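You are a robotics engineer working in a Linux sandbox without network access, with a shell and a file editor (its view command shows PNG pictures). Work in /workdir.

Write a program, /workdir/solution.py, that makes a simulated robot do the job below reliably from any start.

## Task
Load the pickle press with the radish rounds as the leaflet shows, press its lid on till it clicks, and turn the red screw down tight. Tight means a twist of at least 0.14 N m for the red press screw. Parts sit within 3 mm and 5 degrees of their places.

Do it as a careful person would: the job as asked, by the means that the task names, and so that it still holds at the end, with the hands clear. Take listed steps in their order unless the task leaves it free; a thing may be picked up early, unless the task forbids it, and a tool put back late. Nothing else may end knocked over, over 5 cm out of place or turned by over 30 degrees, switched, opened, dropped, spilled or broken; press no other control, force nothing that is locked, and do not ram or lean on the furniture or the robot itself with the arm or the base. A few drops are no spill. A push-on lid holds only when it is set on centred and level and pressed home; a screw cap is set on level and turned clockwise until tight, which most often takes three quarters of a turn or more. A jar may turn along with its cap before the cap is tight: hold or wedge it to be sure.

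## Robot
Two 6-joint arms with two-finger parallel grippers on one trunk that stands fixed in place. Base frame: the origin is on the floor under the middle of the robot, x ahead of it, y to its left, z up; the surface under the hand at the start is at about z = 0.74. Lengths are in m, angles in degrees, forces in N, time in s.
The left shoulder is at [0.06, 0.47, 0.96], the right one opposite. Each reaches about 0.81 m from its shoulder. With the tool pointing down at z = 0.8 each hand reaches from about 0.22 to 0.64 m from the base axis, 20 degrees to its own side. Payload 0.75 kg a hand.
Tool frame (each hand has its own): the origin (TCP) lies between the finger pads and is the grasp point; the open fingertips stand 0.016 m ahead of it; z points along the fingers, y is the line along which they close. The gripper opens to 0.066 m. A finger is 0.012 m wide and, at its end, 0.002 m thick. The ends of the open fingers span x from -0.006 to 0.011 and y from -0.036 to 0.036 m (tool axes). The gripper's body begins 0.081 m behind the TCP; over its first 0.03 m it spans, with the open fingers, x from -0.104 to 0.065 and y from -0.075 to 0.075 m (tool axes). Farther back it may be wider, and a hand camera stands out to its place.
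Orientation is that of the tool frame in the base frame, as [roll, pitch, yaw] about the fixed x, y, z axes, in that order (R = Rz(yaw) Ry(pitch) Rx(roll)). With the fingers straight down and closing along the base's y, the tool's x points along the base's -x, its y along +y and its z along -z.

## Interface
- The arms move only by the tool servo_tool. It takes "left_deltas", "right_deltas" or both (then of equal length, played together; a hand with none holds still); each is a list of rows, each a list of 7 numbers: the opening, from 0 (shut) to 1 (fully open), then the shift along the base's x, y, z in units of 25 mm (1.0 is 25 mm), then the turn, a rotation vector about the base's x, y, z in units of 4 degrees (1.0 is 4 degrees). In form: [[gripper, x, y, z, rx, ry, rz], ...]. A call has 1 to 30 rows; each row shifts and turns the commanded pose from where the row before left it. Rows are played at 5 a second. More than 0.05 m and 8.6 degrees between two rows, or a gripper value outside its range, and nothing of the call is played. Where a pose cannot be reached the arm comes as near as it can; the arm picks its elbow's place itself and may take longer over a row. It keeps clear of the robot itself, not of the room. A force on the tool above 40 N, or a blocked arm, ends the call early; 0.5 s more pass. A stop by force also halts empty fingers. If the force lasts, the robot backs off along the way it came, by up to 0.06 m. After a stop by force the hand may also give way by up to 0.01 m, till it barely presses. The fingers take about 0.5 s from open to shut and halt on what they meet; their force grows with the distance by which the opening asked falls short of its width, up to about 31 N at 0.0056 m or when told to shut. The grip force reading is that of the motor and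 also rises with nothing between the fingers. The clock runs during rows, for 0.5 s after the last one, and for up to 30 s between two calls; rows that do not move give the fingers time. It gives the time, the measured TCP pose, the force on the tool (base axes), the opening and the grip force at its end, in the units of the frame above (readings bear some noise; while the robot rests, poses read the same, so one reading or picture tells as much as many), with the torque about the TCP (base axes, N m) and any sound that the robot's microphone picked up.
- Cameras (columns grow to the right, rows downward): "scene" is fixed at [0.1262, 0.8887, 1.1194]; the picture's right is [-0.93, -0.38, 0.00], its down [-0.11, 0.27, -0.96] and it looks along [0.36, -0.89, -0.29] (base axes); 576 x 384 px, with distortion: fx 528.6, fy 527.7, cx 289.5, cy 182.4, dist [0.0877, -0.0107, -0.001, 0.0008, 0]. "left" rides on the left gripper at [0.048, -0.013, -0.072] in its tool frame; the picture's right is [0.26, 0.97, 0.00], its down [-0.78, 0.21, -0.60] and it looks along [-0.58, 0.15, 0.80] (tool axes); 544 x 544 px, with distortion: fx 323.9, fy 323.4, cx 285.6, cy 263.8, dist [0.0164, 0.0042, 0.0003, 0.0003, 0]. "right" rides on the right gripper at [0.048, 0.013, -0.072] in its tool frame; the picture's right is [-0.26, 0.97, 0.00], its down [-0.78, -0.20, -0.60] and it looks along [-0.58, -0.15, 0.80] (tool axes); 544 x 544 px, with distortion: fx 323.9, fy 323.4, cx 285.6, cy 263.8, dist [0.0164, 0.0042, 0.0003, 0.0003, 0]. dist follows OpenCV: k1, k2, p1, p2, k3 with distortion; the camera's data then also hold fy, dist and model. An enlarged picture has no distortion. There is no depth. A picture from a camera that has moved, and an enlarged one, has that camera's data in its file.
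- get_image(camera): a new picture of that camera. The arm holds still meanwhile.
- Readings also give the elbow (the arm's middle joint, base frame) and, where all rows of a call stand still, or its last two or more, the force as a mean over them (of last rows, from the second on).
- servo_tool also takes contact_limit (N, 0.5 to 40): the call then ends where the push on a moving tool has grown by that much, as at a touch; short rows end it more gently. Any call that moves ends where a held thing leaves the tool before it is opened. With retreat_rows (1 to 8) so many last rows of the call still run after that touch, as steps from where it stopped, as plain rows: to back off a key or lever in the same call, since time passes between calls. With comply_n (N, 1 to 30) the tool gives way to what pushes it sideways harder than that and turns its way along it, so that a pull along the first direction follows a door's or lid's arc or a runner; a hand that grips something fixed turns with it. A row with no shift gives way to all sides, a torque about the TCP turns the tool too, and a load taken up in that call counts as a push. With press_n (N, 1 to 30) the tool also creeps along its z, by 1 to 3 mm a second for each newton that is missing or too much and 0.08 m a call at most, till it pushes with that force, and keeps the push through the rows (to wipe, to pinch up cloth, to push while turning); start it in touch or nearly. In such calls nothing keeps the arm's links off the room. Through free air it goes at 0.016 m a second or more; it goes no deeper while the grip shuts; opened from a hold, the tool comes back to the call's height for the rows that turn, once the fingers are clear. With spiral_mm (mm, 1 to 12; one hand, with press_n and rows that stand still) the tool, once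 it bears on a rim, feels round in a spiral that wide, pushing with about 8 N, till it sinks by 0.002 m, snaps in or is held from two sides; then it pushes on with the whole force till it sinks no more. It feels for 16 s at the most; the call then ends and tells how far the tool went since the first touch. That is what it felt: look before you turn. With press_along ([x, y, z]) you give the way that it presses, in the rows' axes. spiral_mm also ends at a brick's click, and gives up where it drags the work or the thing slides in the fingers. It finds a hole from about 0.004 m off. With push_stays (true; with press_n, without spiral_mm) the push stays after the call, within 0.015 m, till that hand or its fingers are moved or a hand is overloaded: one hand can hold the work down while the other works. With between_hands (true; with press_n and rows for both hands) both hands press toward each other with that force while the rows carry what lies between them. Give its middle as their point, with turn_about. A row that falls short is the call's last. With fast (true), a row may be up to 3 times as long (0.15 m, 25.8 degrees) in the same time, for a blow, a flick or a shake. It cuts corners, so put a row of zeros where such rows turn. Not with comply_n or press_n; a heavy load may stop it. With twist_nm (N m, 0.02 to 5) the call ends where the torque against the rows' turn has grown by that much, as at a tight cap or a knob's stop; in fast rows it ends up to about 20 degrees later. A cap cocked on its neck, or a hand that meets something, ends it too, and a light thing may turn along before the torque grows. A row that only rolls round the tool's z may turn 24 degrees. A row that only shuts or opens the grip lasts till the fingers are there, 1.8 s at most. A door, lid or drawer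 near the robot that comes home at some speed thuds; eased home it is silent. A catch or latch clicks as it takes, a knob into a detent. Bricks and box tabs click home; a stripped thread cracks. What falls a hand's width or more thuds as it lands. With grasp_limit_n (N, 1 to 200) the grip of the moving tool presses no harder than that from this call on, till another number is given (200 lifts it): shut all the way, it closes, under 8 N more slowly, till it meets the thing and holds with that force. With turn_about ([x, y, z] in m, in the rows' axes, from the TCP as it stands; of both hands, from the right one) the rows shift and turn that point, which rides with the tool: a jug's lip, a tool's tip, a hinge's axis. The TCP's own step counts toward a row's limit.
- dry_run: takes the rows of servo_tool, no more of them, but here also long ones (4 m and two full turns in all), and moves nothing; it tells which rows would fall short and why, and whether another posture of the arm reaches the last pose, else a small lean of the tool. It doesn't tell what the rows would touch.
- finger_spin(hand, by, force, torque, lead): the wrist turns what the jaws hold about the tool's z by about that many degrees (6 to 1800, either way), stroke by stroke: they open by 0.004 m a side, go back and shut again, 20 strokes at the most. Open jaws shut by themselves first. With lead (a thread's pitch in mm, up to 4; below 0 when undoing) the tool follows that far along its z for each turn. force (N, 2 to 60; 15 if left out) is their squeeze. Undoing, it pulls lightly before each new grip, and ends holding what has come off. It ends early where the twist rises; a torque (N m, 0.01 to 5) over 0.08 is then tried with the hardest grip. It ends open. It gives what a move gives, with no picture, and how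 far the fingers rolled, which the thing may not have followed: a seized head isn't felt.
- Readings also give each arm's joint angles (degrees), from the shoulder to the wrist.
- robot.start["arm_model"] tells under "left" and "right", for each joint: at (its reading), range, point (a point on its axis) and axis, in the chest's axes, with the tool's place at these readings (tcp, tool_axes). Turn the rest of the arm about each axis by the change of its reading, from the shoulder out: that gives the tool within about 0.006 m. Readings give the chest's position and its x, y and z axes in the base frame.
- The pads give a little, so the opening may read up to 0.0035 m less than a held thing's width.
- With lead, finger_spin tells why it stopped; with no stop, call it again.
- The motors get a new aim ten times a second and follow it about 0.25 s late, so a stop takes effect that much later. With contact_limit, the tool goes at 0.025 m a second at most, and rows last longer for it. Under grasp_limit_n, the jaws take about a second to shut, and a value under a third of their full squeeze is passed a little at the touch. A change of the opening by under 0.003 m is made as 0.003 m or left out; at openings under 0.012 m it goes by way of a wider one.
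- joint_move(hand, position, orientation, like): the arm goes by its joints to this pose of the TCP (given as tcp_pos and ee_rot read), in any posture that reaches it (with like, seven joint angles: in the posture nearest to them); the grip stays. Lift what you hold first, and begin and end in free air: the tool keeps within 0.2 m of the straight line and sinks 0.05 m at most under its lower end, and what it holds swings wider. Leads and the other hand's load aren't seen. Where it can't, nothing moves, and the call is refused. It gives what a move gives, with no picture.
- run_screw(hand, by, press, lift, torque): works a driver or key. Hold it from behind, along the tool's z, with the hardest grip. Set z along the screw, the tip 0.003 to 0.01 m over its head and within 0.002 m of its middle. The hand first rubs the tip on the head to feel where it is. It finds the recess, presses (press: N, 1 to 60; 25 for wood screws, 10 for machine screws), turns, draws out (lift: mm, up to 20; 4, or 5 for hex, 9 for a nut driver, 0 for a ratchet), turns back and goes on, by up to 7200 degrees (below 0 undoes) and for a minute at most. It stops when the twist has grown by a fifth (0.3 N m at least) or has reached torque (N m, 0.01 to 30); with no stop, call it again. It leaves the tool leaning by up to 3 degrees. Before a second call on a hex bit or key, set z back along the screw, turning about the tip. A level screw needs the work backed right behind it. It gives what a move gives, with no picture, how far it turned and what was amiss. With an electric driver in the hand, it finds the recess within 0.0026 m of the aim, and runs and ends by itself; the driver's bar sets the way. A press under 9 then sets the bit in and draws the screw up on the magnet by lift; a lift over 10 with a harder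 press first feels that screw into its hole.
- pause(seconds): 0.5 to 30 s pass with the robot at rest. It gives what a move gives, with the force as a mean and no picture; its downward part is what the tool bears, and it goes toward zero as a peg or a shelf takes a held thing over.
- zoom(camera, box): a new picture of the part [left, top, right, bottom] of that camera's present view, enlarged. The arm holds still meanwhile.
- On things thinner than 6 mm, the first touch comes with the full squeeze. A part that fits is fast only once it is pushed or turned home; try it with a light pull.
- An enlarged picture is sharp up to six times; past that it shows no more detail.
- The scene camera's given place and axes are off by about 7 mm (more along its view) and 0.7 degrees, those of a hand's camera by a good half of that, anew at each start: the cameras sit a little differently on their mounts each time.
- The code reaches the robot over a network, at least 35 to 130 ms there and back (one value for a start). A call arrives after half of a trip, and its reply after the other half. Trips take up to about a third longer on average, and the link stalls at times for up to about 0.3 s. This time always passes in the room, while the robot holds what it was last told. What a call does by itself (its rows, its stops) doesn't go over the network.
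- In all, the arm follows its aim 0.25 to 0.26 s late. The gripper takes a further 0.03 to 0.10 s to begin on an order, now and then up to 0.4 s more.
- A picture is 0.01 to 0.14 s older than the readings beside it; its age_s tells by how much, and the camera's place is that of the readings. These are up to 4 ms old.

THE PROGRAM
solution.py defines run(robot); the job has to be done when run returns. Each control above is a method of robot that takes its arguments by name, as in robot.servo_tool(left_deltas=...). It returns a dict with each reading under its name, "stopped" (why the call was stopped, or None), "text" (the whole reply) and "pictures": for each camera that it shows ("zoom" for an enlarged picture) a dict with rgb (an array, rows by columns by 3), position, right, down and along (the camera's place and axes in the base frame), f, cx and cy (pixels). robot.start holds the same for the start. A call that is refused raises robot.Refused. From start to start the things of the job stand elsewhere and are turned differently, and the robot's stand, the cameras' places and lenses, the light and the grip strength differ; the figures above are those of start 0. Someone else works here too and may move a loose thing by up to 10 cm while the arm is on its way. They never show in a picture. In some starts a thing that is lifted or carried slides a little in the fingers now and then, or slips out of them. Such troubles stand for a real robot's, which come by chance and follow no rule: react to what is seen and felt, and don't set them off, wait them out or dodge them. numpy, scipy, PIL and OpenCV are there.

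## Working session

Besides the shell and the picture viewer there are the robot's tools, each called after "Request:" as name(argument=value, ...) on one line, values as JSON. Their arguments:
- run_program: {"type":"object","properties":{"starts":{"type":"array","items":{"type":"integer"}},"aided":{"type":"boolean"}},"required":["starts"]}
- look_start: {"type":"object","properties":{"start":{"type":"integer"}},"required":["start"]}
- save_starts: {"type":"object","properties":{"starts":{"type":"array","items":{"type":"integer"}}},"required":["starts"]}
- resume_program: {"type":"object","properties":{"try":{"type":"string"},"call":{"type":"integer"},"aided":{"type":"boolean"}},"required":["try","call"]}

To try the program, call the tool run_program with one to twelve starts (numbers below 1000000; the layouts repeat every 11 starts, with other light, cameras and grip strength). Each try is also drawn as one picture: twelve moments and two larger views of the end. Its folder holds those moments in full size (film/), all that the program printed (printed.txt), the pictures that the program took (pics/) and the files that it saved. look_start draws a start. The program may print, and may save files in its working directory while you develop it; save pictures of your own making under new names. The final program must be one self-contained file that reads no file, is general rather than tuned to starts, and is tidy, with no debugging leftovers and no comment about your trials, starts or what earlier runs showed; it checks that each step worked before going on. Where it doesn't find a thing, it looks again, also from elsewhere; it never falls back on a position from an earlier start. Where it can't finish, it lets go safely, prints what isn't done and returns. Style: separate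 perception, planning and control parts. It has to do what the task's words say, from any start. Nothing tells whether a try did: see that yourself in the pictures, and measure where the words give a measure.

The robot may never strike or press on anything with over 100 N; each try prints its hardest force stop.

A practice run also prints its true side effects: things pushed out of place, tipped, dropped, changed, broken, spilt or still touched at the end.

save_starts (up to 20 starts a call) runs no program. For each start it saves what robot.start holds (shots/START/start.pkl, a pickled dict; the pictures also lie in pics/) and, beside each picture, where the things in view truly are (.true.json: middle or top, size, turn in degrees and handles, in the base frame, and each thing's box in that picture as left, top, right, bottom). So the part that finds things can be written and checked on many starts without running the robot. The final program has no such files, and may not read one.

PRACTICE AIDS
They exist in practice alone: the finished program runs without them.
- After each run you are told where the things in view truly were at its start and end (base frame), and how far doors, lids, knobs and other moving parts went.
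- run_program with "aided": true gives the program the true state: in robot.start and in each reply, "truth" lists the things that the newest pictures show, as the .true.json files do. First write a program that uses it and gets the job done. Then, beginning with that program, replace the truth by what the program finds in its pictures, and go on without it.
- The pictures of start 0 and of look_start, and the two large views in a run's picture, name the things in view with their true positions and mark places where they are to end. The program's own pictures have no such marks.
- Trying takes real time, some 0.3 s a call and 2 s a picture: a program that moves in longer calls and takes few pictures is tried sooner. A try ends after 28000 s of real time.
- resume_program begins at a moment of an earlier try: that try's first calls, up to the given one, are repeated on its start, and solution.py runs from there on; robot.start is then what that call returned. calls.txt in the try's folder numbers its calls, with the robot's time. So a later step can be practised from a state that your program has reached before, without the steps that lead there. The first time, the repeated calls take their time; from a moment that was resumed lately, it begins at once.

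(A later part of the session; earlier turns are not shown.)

```bash
cd /workdir && grep -v "sees.*True" runs/027_start0/out.txt | cut -c1-190 | awk '/^\[435\]/{f=1} f' | head -48; echo ======; grep -v "sees.*True" runs/027_start3/out.txt | cut -c1-230 | awk '/MARK tighten/{f=1} f' | grep -v "bear" | head -40
```

```text
[435]   bear 20.0 None [-3.4, 5.0, 18.8] [ 0.8 -0.7 -0.4]
[437]   roll 300 154 None 0.1 [5.2, -4.0, 18.8] z 106.2 tub [441.2  93.8  -0.5]
[453]   bear 20.0 None [-2.8, 3.0, 19.5] [-0.5 -3.4  0.9]
[455]   roll 300 154 None 0.1 [11.0, -9.9, 17.8] z 104.7 tub [440.9  94.1  -0.6]
[471]   bear 20.0 None [-2.2, 2.8, 19.2] [-2.  -1.2 -1. ]
[473]   roll 301 155 None 0.11 [3.2, -2.1, 17.6] z 103.2 tub [438.4  92.5  -1.5]
[484]   bear 20.0 None [-0.5, 1.1, 20.8] [-0.2  0.2  0.1]
[486]   roll 301 154 None 0.13 [2.9, -3.4, 19.7] z 101.6 tub [435.   91.9  -1.5]
[502]   bear 20.0 None [0.7, -0.4, 18.8] [-1.6 -0.5  0.8]
[504]   roll 301 154 None 0.15 [-2.4, 2.4, 16.1] z 100.1 tub [433.5  92.   -1.9]
[520]   bear 20.0 None [-3.2, 2.6, 22.4] [-1.  -4.   3.1]
[522]   roll 301 155 None 0.11 [-1.7, 4.4, 17.8] z 98.6 tub [430.8  91.9  -1.9]
[538]   bear 20.0 None [-1.8, 2.4, 18.6] [-2.2 -2.3  1. ]
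  [539] servo_tool {'stopped': 'stopped in row 12 (left hand): the torque grew by the amount asked; the commanded pose is now the measured one', 'stopped in row 12 (left hand)': 'the torque 
[539]   roll 301 -68 stopped in row 12 (left hand): the torque grew by the amount asked; the commanded pose is now the measured one -0.29 [-3.5, 2.0, 0.5] z 97.1 tub [427.5  91.3  -2.4]
[540]   bear 20.0 None [-1.6, 1.9, -0.7] [-0.1 -0.2 -0. ]
[543]   roll 40 -27 None 0.23 [-10.2, 9.2, 1.9] z 97.1 tub [427.5  91.3  -2.4]
    [548] left sees lid: False 4/152 s=1 [ 1.2  0.5 -0.2 -0.   0.9 -1.4]
PRINT the screw or the lid is not where it was; trying again
[548] LET_GO
    [550] left sees lid: False 6/134 s=3 [ 1.9  0.2 -0.3  0.1 -1.5  2.1]
    [552] right sees lid: False 3/132 s=2 [ 0.   1.1  0.4 -0.4 -3.1  2.1]
    [553] right sees lid: False 6/152 s=2 [-3.4  3.4  1.6 -0.1  0.5 -0.4]
[554] RELOCATE_TUB
    [558] left sees screw: False 5/37 s=4 [-1.3  0.8  0.2  0.   0.2 -0.4]
    [560] left sees screw: False 12/84 s=13 [ 2.3 -1.8 -0.4 -0.2  0.4 -0.6]
[565]   bear 20.0 None [3.6, -3.2, 22.1] [1.5 0.7 0.6]
  [566] servo_tool {'stopped': 'stopped in row 2 (left hand): the torque grew by the amount asked; the commanded pose is now the measured one', 'stopped in row 2 (left hand)': 'the torque gr
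[566]   roll 274 -117 stopped in row 2 (left hand): the torque grew by the amount asked; the commanded pose is now the measured one -0.4 [-1.5, 2.5, 0.2] z 97.7 tub [426.6  84.2 -32.3]
[567]   bear 20.0 None [-1.6, 1.4, 0.0] [0.1 0.  0. ]
[570]   roll 40 -77 None 0.1 [-5.8, 4.0, -0.7] z 97.7 tub [426.6  84.2 -32.3]
    [575] left sees lid: False 6/137 s=3 [ 1.4 -2.  -2.4  0.1  0.7 -1. ]
    [575] left sees screw: False 8/68 s=6 [-3.4 -2.3  0.6  0.6 -1.5  2.5]
PRINT the screw or the lid is not where it was; trying again
[575] LET_GO
    [577] left sees lid: False 4/133 s=1 [-0.5  0.3 -0.2  0.  -1.3  1.7]
    [577] left sees screw: False 19/82 s=3 [ 2.  -1.2 -1.1 -0.3 -3.7  4.1]
    [579] right sees lid: False 4/115 s=2 [ 0.7 -2.5 -2.   0.1 -0.3  0.3]
    [580] right sees lid: False 4/115 s=3 [-8.1 -1.9 -1.6  0.3  0.5 -0.4]
[581] RELOCATE_TUB
    [585] left sees screw: False 14/37 s=14 [ 1.8  1.7  0.1  0.  -0.1 -1.7]
    [588] left sees screw: False 16/81 s=14 [ 0.4  3.1 -0.1  0.4  0.8 -1. ]
[598]   bear 20.0 None [3.0, -4.5, 17.7] [ 0.5  0.2 -0.3]
  [599] servo_tool {'stopped': 'stopped in row 3 (left hand): the torque grew by the amount asked; the commanded pose is now the measured one', 'stopped in row 3 (left hand)': 'the torque gr
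[599]   roll 308 -149 stopped in row 3 (left hand): the torque grew by the amount asked; the commanded pose is now the measured one -0.35 [3.5, -2.9, 1.7] z 97.4 tub [428.9  77.2 -76.6]
[600]   bear 20.0 None [3.2, -3.8, 0.7] [0.1 0.  0. ]
[603]   roll 40 -109 None 0.25 [-2.8, 2.9, 0.5] z 97.4 tub [428.9  77.2 -76.6]
    [608] left sees lid: False 4/144 s=3 [-1.3  3.   2.2 -0.1  0.1 -0.2]
======
MARK tighten screw call 422
[430]   roll 296 155 None 0.15 [0.5, -1.7, 19.1] z 107.8 tub [434.3  48.8   2.3]
[442]   roll 300 154 None 0.14 [4.3, -4.7, 19.6] z 106.5 tub [433.8  49.1   2.5]
[454]   roll 300 154 None 0.18 [-6.7, 6.0, 16.6] z 105.1 tub [433.9  50.    2.2]
[468]   roll 300 154 None 0.18 [-4.4, 5.5, 17.6] z 103.6 tub [432.6  50.3   2.1]
[486]   roll 301 155 None 0.17 [-2.8, 3.5, 18.3] z 102.0 tub [431.4  51.    2.2]
[504]   roll 300 154 None 0.13 [-4.0, 5.9, 19.6] z 100.5 tub [429.5  50.9   2. ]
[517]   roll 300 154 None 0.13 [1.5, -1.5, 20.3] z 99.0 tub [428.7  50.8   1.9]
  [534] servo_tool {'stopped': 'stopped in row 11 (left hand): the torque grew by the amount asked; the commanded pose is now the measured one', 'stopped in row 11 (left hand)': 'the torque grew by the amount asked; the commanded 
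[534]   roll 301 -75 stopped in row 11 (left hand): the torque grew by the amount asked; the commanded pose is now the measured one -0.35 [4.8, -4.8, 2.4] z 97.4 tub [427.7  50.8   2. ]
[538]   roll 40 -35 None 0.29 [0.3, -0.7, 2.6] z 97.4 tub [427.7  50.8   2. ]
    [543] left sees lid: False 6/129 s=0 [ 0.2 -0.   0.6 -0.  -0.   0.1]
    [543] left sees screw: False 8/69 s=10 [-5.2 -1.2 -0.2  0.5 -5.9  9.8]
PRINT the screw or the lid is not where it was; trying again
[543] LET_GO
    [545] left sees lid: False 6/122 s=1 [-0.6  0.   0.8 -0.1  1.2 -1.6]
    [545] left sees screw: False 7/88 s=5 [-5.1 -0.  -0.1 -0.   0.9 -1.4]
    [547] right sees lid: False 4/149 s=2 [-1.5 -1.  -1.4 -0.3 -3.1  2.1]
    [548] right sees lid: False 6/118 s=2 [-6.2  2.3  0.8 -0.1 -0.5  0.4]
[550] RELOCATE_TUB
    [554] left sees screw: False 8/38 s=8 [ 1.2  1.8 -0.5  0.2 -0.1  0.4]
    [556] left sees screw: False 9/86 s=1 [ 0.5  0.6  0.2  0.4  0.  -0.3]
  [562] servo_tool {'stopped': 'stopped in row 3 (left hand): the torque grew by the amount asked; the commanded pose is now the measured one', 'stopped in row 3 (left hand)': 'the torque grew by the amount asked; the commanded po
[562]   roll 275 -111 stopped in row 3 (left hand): the torque grew by the amount asked; the commanded pose is now the measured one -0.4 [5.6, -6.5, 3.3] z 96.8 tub [430.2  37.3 -34. ]
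[566]   roll 40 -72 None 0.27 [-4.1, 3.2, 1.8] z 96.8 tub [430.2  37.3 -34. ]
    [571] left sees lid: False 5/152 s=0 [ 0.   0.   0.3 -0.1  0.8 -1.3]
    [571] left sees screw: False 10/67 s=3 [-0.2 -3.2 -0.8 -0.2 -1.1  1.1]
PRINT the screw or the lid is not where it was; trying again
[571] LET_GO
    [573] left sees lid: False 6/131 s=2 [ 0.4  0.4  1.9 -0.1 -0.4  0.7]
    [573] left sees screw: False 14/73 s=3 [ 0.7 -1.8 -1.6 -0.4 -0.7 -0.6]
    [575] right sees lid: False 4/118 s=2 [-0.2 -0.3  1.9  0.  -0.9  0.6]
    [576] right sees lid: False 4/119 s=4 [-9.5 -0.7  0.2 -0.1 -1.5  0.9]
[577] RELOCATE_TUB
    [581] left sees screw: False 8/31 s=14 [ 1.2 -2.8  0.1 -0.3 -0.1 -0.4]
    [584] left sees screw: False 13/76 s=22 [ 2.9  0.9 -0.3  0.2  0.6 -2.5]
PRINT the fingers didn't close on the screw's knob; trying again
[593] LET_GO
PRINT Stopped: no hand can turn the screw. Not done: turn the screw tight.
[595] LET_GO
```

```bash
cd /workdir && wc -l src/*.py
```

```text
   25 src/0_head.py
  171 src/a_geometry.py
  179 src/b_models.py
  234 src/c_vision.py
   69 src/d_search.py
  121 src/e_world.py
  138 src/ee_eyes.py
  280 src/f_plan.py
  184 src/g_arm.py
  228 src/h_job.py
  281 src/i_steps.py
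 1910 total
```

```bash
cd /workdir && cat src/0_head.py src/a_geometry.py src/b_models.py
```

```text
"""Load the pickle press, press its lid on and turn the red screw down tight.

The order is the leaflet's: drain rack, four radish rounds, pressure plate,
lid, screw. The file has four parts:

  models      the shapes of the parts, of the gripper and of the arms
  perception  shapes are fitted to the edges in the hand cameras' pictures; a
              Kalman filter turns the fits into the poses of the parts and
              into the errors of the arms' readings
  planning    grasps, viewpoints and paths that are in reach and in free air
  control     the arms' soft joints, and the steps of the job with their checks

Lengths are in metres and angles in radians; poses are 4 x 4 matrices.
"""
import collections
import functools
import itertools

import cv2
import numpy as np
from scipy import ndimage
from scipy.spatial import cKDTree
from scipy.spatial.transform import Rotation


# ----------------------------------------------------------------------------
# Models, part 1: rigid poses and shapes
# ----------------------------------------------------------------------------
MM = 1e-3
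DEG = np.pi / 180
UP = np.array([0.0, 0.0, 1.0])


def unit(v):
    v = np.asarray(v, float)
    return v / np.maximum(np.linalg.norm(v, axis=-1, keepdims=True), 1e-12)


def rot(vector):
    """Rotation matrix of a rotation vector (radians)."""
    return cv2.Rodrigues(np.array(vector, float))[0]


def rotvec(matrix):
    return Rotation.from_matrix(matrix).as_rotvec()


def axis_turn(axis, angle):
    """Rotation about a coordinate axis; an array of angles gives a stack."""
    i, j = (axis + 1) % 3, (axis + 2) % 3
    R = np.zeros(np.shape(angle) + (3, 3))
    R[..., axis, axis] = 1
    R[..., i, i] = R[..., j, j] = np.cos(angle)
    R[..., j, i], R[..., i, j] = np.sin(angle), -np.sin(angle)
    return R


rx, ry, rz = (functools.partial(axis_turn, axis) for axis in range(3))


def pose(position=(0, 0, 0), rotation=np.eye(3)):
    T = np.zeros(np.broadcast_shapes(np.shape(position)[:-1], rotation.shape[:-2]) + (4, 4))
    T[..., :3, :3], T[..., :3, 3], T[..., 3, 3] = rotation, position, 1
    return T


def inverse(T):
    return pose(-T[:3, :3].T @ T[:3, 3], T[:3, :3].T)


def carry(T, points):
    return np.asarray(points) @ T[:3, :3].T + T[:3, 3]


def nudged(T, step):
    """Pose shifted by step[:3] and turned about its own origin by step[3:]."""
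    return pose(T[:3, 3] + step[:3], rot(step[3:6]) @ T[:3, :3])


def raised(T, height):
    return pose(T[..., :3, 3] + height * UP, T[..., :3, :3])


def frame_of(position, x, z):
    """Pose with that z axis, and its x axis as near to x as may be."""
    z = unit(z)
    y = unit(np.cross(z, x))
    return pose(position, np.c_[np.cross(y, z), y, z])


def pivot(point, rotation):
    """The motion that turns about a point."""
    return pose(point - rotation @ point, rotation)


def offset(T, start):
    """The step for which nudged(start, step) is T."""
    return np.r_[T[:3, 3] - start[:3, 3], rotvec(T[:3, :3] @ start[:3, :3].T)]


def sigmas(shift, turn):
    """Six standard deviations from millimetres and degrees, each one number or three."""
    return np.r_[np.broadcast_to(shift, 3) * MM, np.broadcast_to(turn, 3) * DEG]


def wrap(angle, period=2 * np.pi):
    return (angle + period / 2) % period - period / 2


def yaw_of(T):
    return np.arctan2(T[1, 0] - T[0, 1], T[0, 0] + T[1, 1])


def tilt_of(T):
    return np.arccos(np.clip(T[2, 2], -1, 1))


def circle(radius, count=36):
    a = np.arange(count) * 2 * np.pi / count
    return (radius * np.array([np.cos(a), np.sin(a)])).T


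def rounded(half_x, half_y, radius):
    """Outline of a rectangle with round corners, anticlockwise."""
    arc = np.linspace(0, np.pi / 2, 5)
    return np.concatenate([
        np.c_[sx * (half_x - radius) + radius * np.cos(arc + k * np.pi / 2),
              sy * (half_y - radius) + radius * np.sin(arc + k * np.pi / 2)]
        for k, (sx, sy) in enumerate([(1, 1), (-1, 1), (-1, -1), (1, -1)])])


def oblong(half_x, half_y):
    return np.array([[1, 1], [-1, 1], [-1, -1], [1, -1]]) * [half_x, half_y]


def ring(outline, z):
    return np.c_[outline, np.full(len(outline), z)]


class Shape:
    """A part as the cameras see it: faces that hide, and points on its edges.

    It is built in millimetres. Each edge point has a tangent, the normals of
    the two faces that meet there, a colour and a kind.
    """
    SOLID, PRINTED = range(2)

    def __init__(self):
        self.triangles = np.zeros((0, 3, 3))
        self.dots = np.zeros((0, 3))
        self._rows = []

    def _edge(self, a, b, first, second, colour, kind):
        count = int(np.ceil(np.linalg.norm(b - a) / 2.6))
        for s in (np.arange(count) + 0.5) / count:
            self._rows.append(((a + s * (b - a)) * MM, unit(b - a), first, second, colour, kind))

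    def loft(self, rings, colour, closed=True, shows=True, faint=None):
        """A solid through equal-sized anticlockwise rings, from the bottom up.

        The ring with the number faint makes no edge in a picture.
        """
        rings = np.array(rings, float)
        after = np.roll(rings, -1, axis=1)
        sides = unit(np.cross(after[1:] - rings[:-1], rings[1:] - after[:-1]))
        normals = [np.tile(-UP, (rings.shape[1], 1)), *sides, np.tile(UP, (rings.shape[1], 1))]
        for level in range(len(rings) if shows else 0):
            for k in range(rings.shape[1]):
                if level != faint:
                    self._edge(rings[level, k], after[level, k], normals[level][k],
                               normals[level + 1][k], colour, self.SOLID)
                if level < len(sides):
                    self._edge(rings[level, k], rings[level + 1, k], sides[level][k],
                               sides[level][k - 1], colour, self.SOLID)
        faces = [np.stack([rings[:-1], after[:-1], after[1:]], 2).reshape(-1, 3, 3),
                 np.stack([rings[:-1], after[1:], rings[1:]], 2).reshape(-1, 3, 3)]
        for end in (0, -1) if closed else ():
            middle = np.tile(rings[end].mean(0), (rings.shape[1], 1))
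            faces.append(np.stack([rings[end], after[end], middle], 1))
        self.triangles = np.concatenate([self.triangles] + [f * MM for f in faces])
        return self

    def prism(self, outline, bottom, top, colour, **options):
        return self.loft([ring(outline, bottom), ring(outline, top)], colour, **options)

    def line(self, outline, z, colour):
        """A closed line on a level face, with that colour on its left."""
        points = ring(outline, z)
        for a, b in zip(points, np.roll(points, -1, axis=0)):
            self._edge(a, b, UP, UP, colour, self.PRINTED)
        return self

    def done(self):
        (self.points, self.tangents, self.first, self.second,
         self.colours, self.kinds) = map(np.array, zip(*self._rows))
        return self
# ----------------------------------------------------------------------------
# Models, part 2: the parts, the gripper and the arms
# ----------------------------------------------------------------------------
TABLE = 0.74
HANDS = ("left", "right")
RADISHES = tuple(f"radish {k}" for k in range(1, 5))

# The press as the leaflet shows it: heights over the tub's foot, and the rounds' places.
RIM, INSIDE = 66 * MM, 54 * MM
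LEVELS = {"rack": 3.8 * MM, "radish": 10.5 * MM, "plate": 32 * MM, "lid": 59.3 * MM,
          "screw": 106.5 * MM}
SCREW_HOME = 95.8 * MM
QUARTERS = oblong(28 * MM, 28 * MM)


def part_shapes():
    """The parts, each with its origin under its middle; the screw's is under its knob."""
    tub = (Shape().prism(rounded(58.1, 58.1, 8.2), 2.7, 66, "clear", closed=False)
           .line(rounded(54.1, 54.1, 5.2), 66, "any").done())
    rack = (Shape().prism(rounded(53, 53, 2), 6.2, 7, "white")
            .prism(oblong(48.9, 1.85), 7, 25, "white")
            .prism(oblong(1.85, 48.9), 7, 14.3, "white").done())
    rack.dots = np.array([[x, y, 7] for x, y in itertools.product(
        (-40, -25, -10, 10, 25, 40), repeat=2)]) * MM
    radish = (Shape().loft([ring(circle(r), z) for r, z in
                            ((19.2, 2), (19.65, 7), (19.65, 18), (19.35, 22))], "green",
                           faint=3)
              .line(circle(17.8), 22, "white").line(circle(14.4), 22, "pink").done())
    plate = (Shape().prism(rounded(52.7, 52.7, 2), 4.2, 5.7, "yellow")
             .prism(circle(13.85), 5.7, 22, "yellow").done())
    lid = (Shape().prism(oblong(58.05, 58.05), 9, 11.9, "teal")
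           .prism(oblong(53.6, 53.6), 0, 9, "teal", shows=False)
           .prism(circle(18.95), 11.9, 34, "teal").line(circle(7.35), 34, "any").done())
    turn = np.arange(48) * 2 * np.pi / 48
    star = circle(20.7 + 3 * np.cos(6 * turn) + 0.14 * np.cos(12 * turn), 48)
    screw = (Shape().prism(star, 0, 15.25, "red")
             .loft([ring(circle(r, 24), z) for r, z in ((4.55, -40.5), (7, -36), (7, 0))], "white")
             .done())
    return {"tub": tub, "rack": rack, "plate": plate, "lid": lid, "screw": screw,
            **{name: radish for name in RADISHES}}


SHAPES = part_shapes()


def kind_of(name):
    return name.split()[0]


def other(hand):
    return HANDS[hand == "left"]


def camera_of(hand):
    return f"{hand} camera"


class Gripper:
    """The gripper's solids in the tool frame, at a given opening."""
    OPEN = 66 * MM
    TIP = np.array([2.5, 0, 16]) * MM
    # The corners of three boxes: the rail, the small camera, and the motor with the big camera.
    BODY = np.array([[[-28, -77, -110], [28, 77, -79]], [[0, -27, -100], [65, 27, -74]],
                     [[-115, -28, -230], [30, 28, -100]]]) * MM

    def __init__(self, width):
        self.half = width / 2
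        self.hull = np.concatenate(
            [list(itertools.product(*box.T)) for box in self.BODY]
            + [self.finger(side, h) * MM for side in (1, -1) for h in (0, 18, 36, 54, 74)])

    def finger(self, side, height):
        """A finger's cross-section so many millimetres above its tip, anticlockwise."""
        inner = self.half / MM + 0.09 * height
        outer = self.half / MM + min(1.5 + 0.435 * height, 25)
        corners = np.array([[7.5 + 0.2 * height, outer], [-2.5 - 0.37 * height, outer],
                            [-2.5 - 0.34 * height, inner], [7.5 + 0.29 * height, inner]])
        return ring(corners if side > 0 else corners[::-1] * [1, -1], 16 - height)

    def fingers(self):
        """The fingers' ends, which the hand's own camera sees."""
        shape = Shape()
        for side in (1, -1):
            shape.loft([self.finger(side, 38), self.finger(side, 0)], "dark", faint=0)
        return shape.done()

    def screens(self, whole):
        """Triangles that hide what lies behind the fingers, or the whole hand."""
        shape = Shape()
        for side in (1, -1):
            rings = [self.finger(side, h) for h in (88, 54, 0)]
            rings[0][[0, 3], 0] += 6
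            shape.loft(rings, "dark", shows=False)
        for low, high in self.BODY / MM if whole else ():
            shape.prism(oblong(*(high - low)[:2] / 2) + (high + low)[:2] / 2, low[2], high[2],
                        "dark", shows=False)
        return shape.triangles

    def distance(self, points):
        """About how far points in the tool frame lie outside the gripper."""
        x, y, z = np.moveaxis(points, -1, 0)
        height, side = np.minimum(16 * MM - z, 74 * MM), np.abs(y) - self.half
        finger = [0.95 * np.maximum(x - 7.5 * MM - 0.27 * height, -2.5 * MM - 0.36 * height - x),
                  0.92 * np.maximum(side - np.minimum(1.5 * MM + 0.435 * height, 25 * MM),
                                    0.09 * height - side), -height]
        boxes = [[np.maximum(low - v, v - high) for v, low, high in zip((x, y, z), *box)]
                 for box in self.BODY.astype(points.dtype)]
        return np.min([np.linalg.norm(np.maximum(d, 0), axis=0) + np.minimum(np.max(d, 0), 0)
                       for d in [finger] + boxes], 0)


class Chain:
    """An arm's joints: waist, shoulder, elbow, forearm roll, wrist pitch, wrist roll."""
    UPPER = np.array([0.06, 0.0, 0.3])
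    FOREARM = 0.3
    HAND = 0.2
    SHIFT = np.arctan2(UPPER[0], UPPER[2])
    LOWEST = np.array([-120, -95, SHIFT / DEG + 18, -120, 20, -165]) * DEG
    HIGHEST = np.array([120, 66, 160, 120, 118, 165]) * DEG

    def __init__(self, model, chest):
        self.shoulder = np.add(chest, model["point"][1])

    def forward(self, q):
        forearm = rz(q[0]) @ ry(q[1] + q[2])
        tool = forearm @ rz(q[3]) @ ry(q[4]) @ rz(q[5])
        return pose(self.shoulder + rz(q[0]) @ ry(q[1]) @ self.UPPER
                    + self.FOREARM * forearm[:, 2] + self.HAND * tool[:, 2], tool)

    def solve(self, T):
        """The angles that reach a pose (or a stack of poses), or stretch toward it."""
        x, y, z = np.moveaxis(T[..., :3, 3] - self.HAND * T[..., :3, 2] - self.shoulder, -1, 0)
        upper = np.hypot(self.UPPER[0], self.UPPER[2])
        bend = np.arccos(np.clip((x * x + y * y + z * z - upper ** 2 - self.FOREARM ** 2)
                                 / (2 * upper * self.FOREARM), -1, np.cos(10 * DEG)))
        slant = np.arctan2(np.hypot(x, y), z) - np.arctan2(self.FOREARM * np.sin(bend),
                                                           upper + self.FOREARM * np.cos(bend))
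        waist = np.arctan2(y, x)
        W = ry(-slant - bend) @ rz(-waist) @ T[..., :3, :3]
        return np.stack([waist, slant - self.SHIFT, bend + self.SHIFT,
                         np.arctan2(W[..., 1, 2], W[..., 0, 2]),
                         np.arccos(np.clip(W[..., 2, 2], -1, 1)),
                         np.arctan2(W[..., 2, 1], -W[..., 2, 0])], -1)

    def slopes(self, q):
        """The tool's step for a step of each joint."""
        here = self.forward(q)
        return np.stack([offset(self.forward(q + step), here) / 1e-6
                         for step in 1e-6 * np.eye(6)], 1)

    def forearm(self, q):
        """Points from the elbow to the wrist."""
        return self.shoulder + (ry(q[1]) @ self.UPPER + np.linspace(0, self.FOREARM, 5)[:, None]
                                * ry(q[1] + q[2])[:, 2]) @ rz(q[0]).T

    def torques(self, q):
        """What the weight of the links puts on the joints, per unit of a link's weight."""
        def energy(angles):
            elbow, middle = self.forearm(angles)[[0, 2], 2]
            return elbow / 2 + middle + carry(self.forward(angles), [-0.01, 0, -0.12])[2]

        return (energy(q) - np.array([energy(q + step) for step in 1e-6 * np.eye(6)])) / 1e-6

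    def allows(self, q):
        return ((q > self.LOWEST) & (q < self.HIGHEST)).all(-1)

    def bearing(self, point):
        """The direction in which the arm reaches out to that point."""
        return np.arctan2(*(point - self.shoulder)[1::-1])


def stated_pose(reply, hand):
    turned = Rotation.from_euler("xyz", reply[f"{hand}_ee_rot"], degrees=True)
    return pose(reply[f"{hand}_tcp_pos"], turned.as_matrix())


def tool_pose(position, bearing, tilt=0.0, roll=0.0):
    """Fingers down, then tilted outward along the bearing; the camera rides on the near side."""
    return pose(position, rz(bearing) @ ry(np.pi - tilt) @ rz(roll))
```

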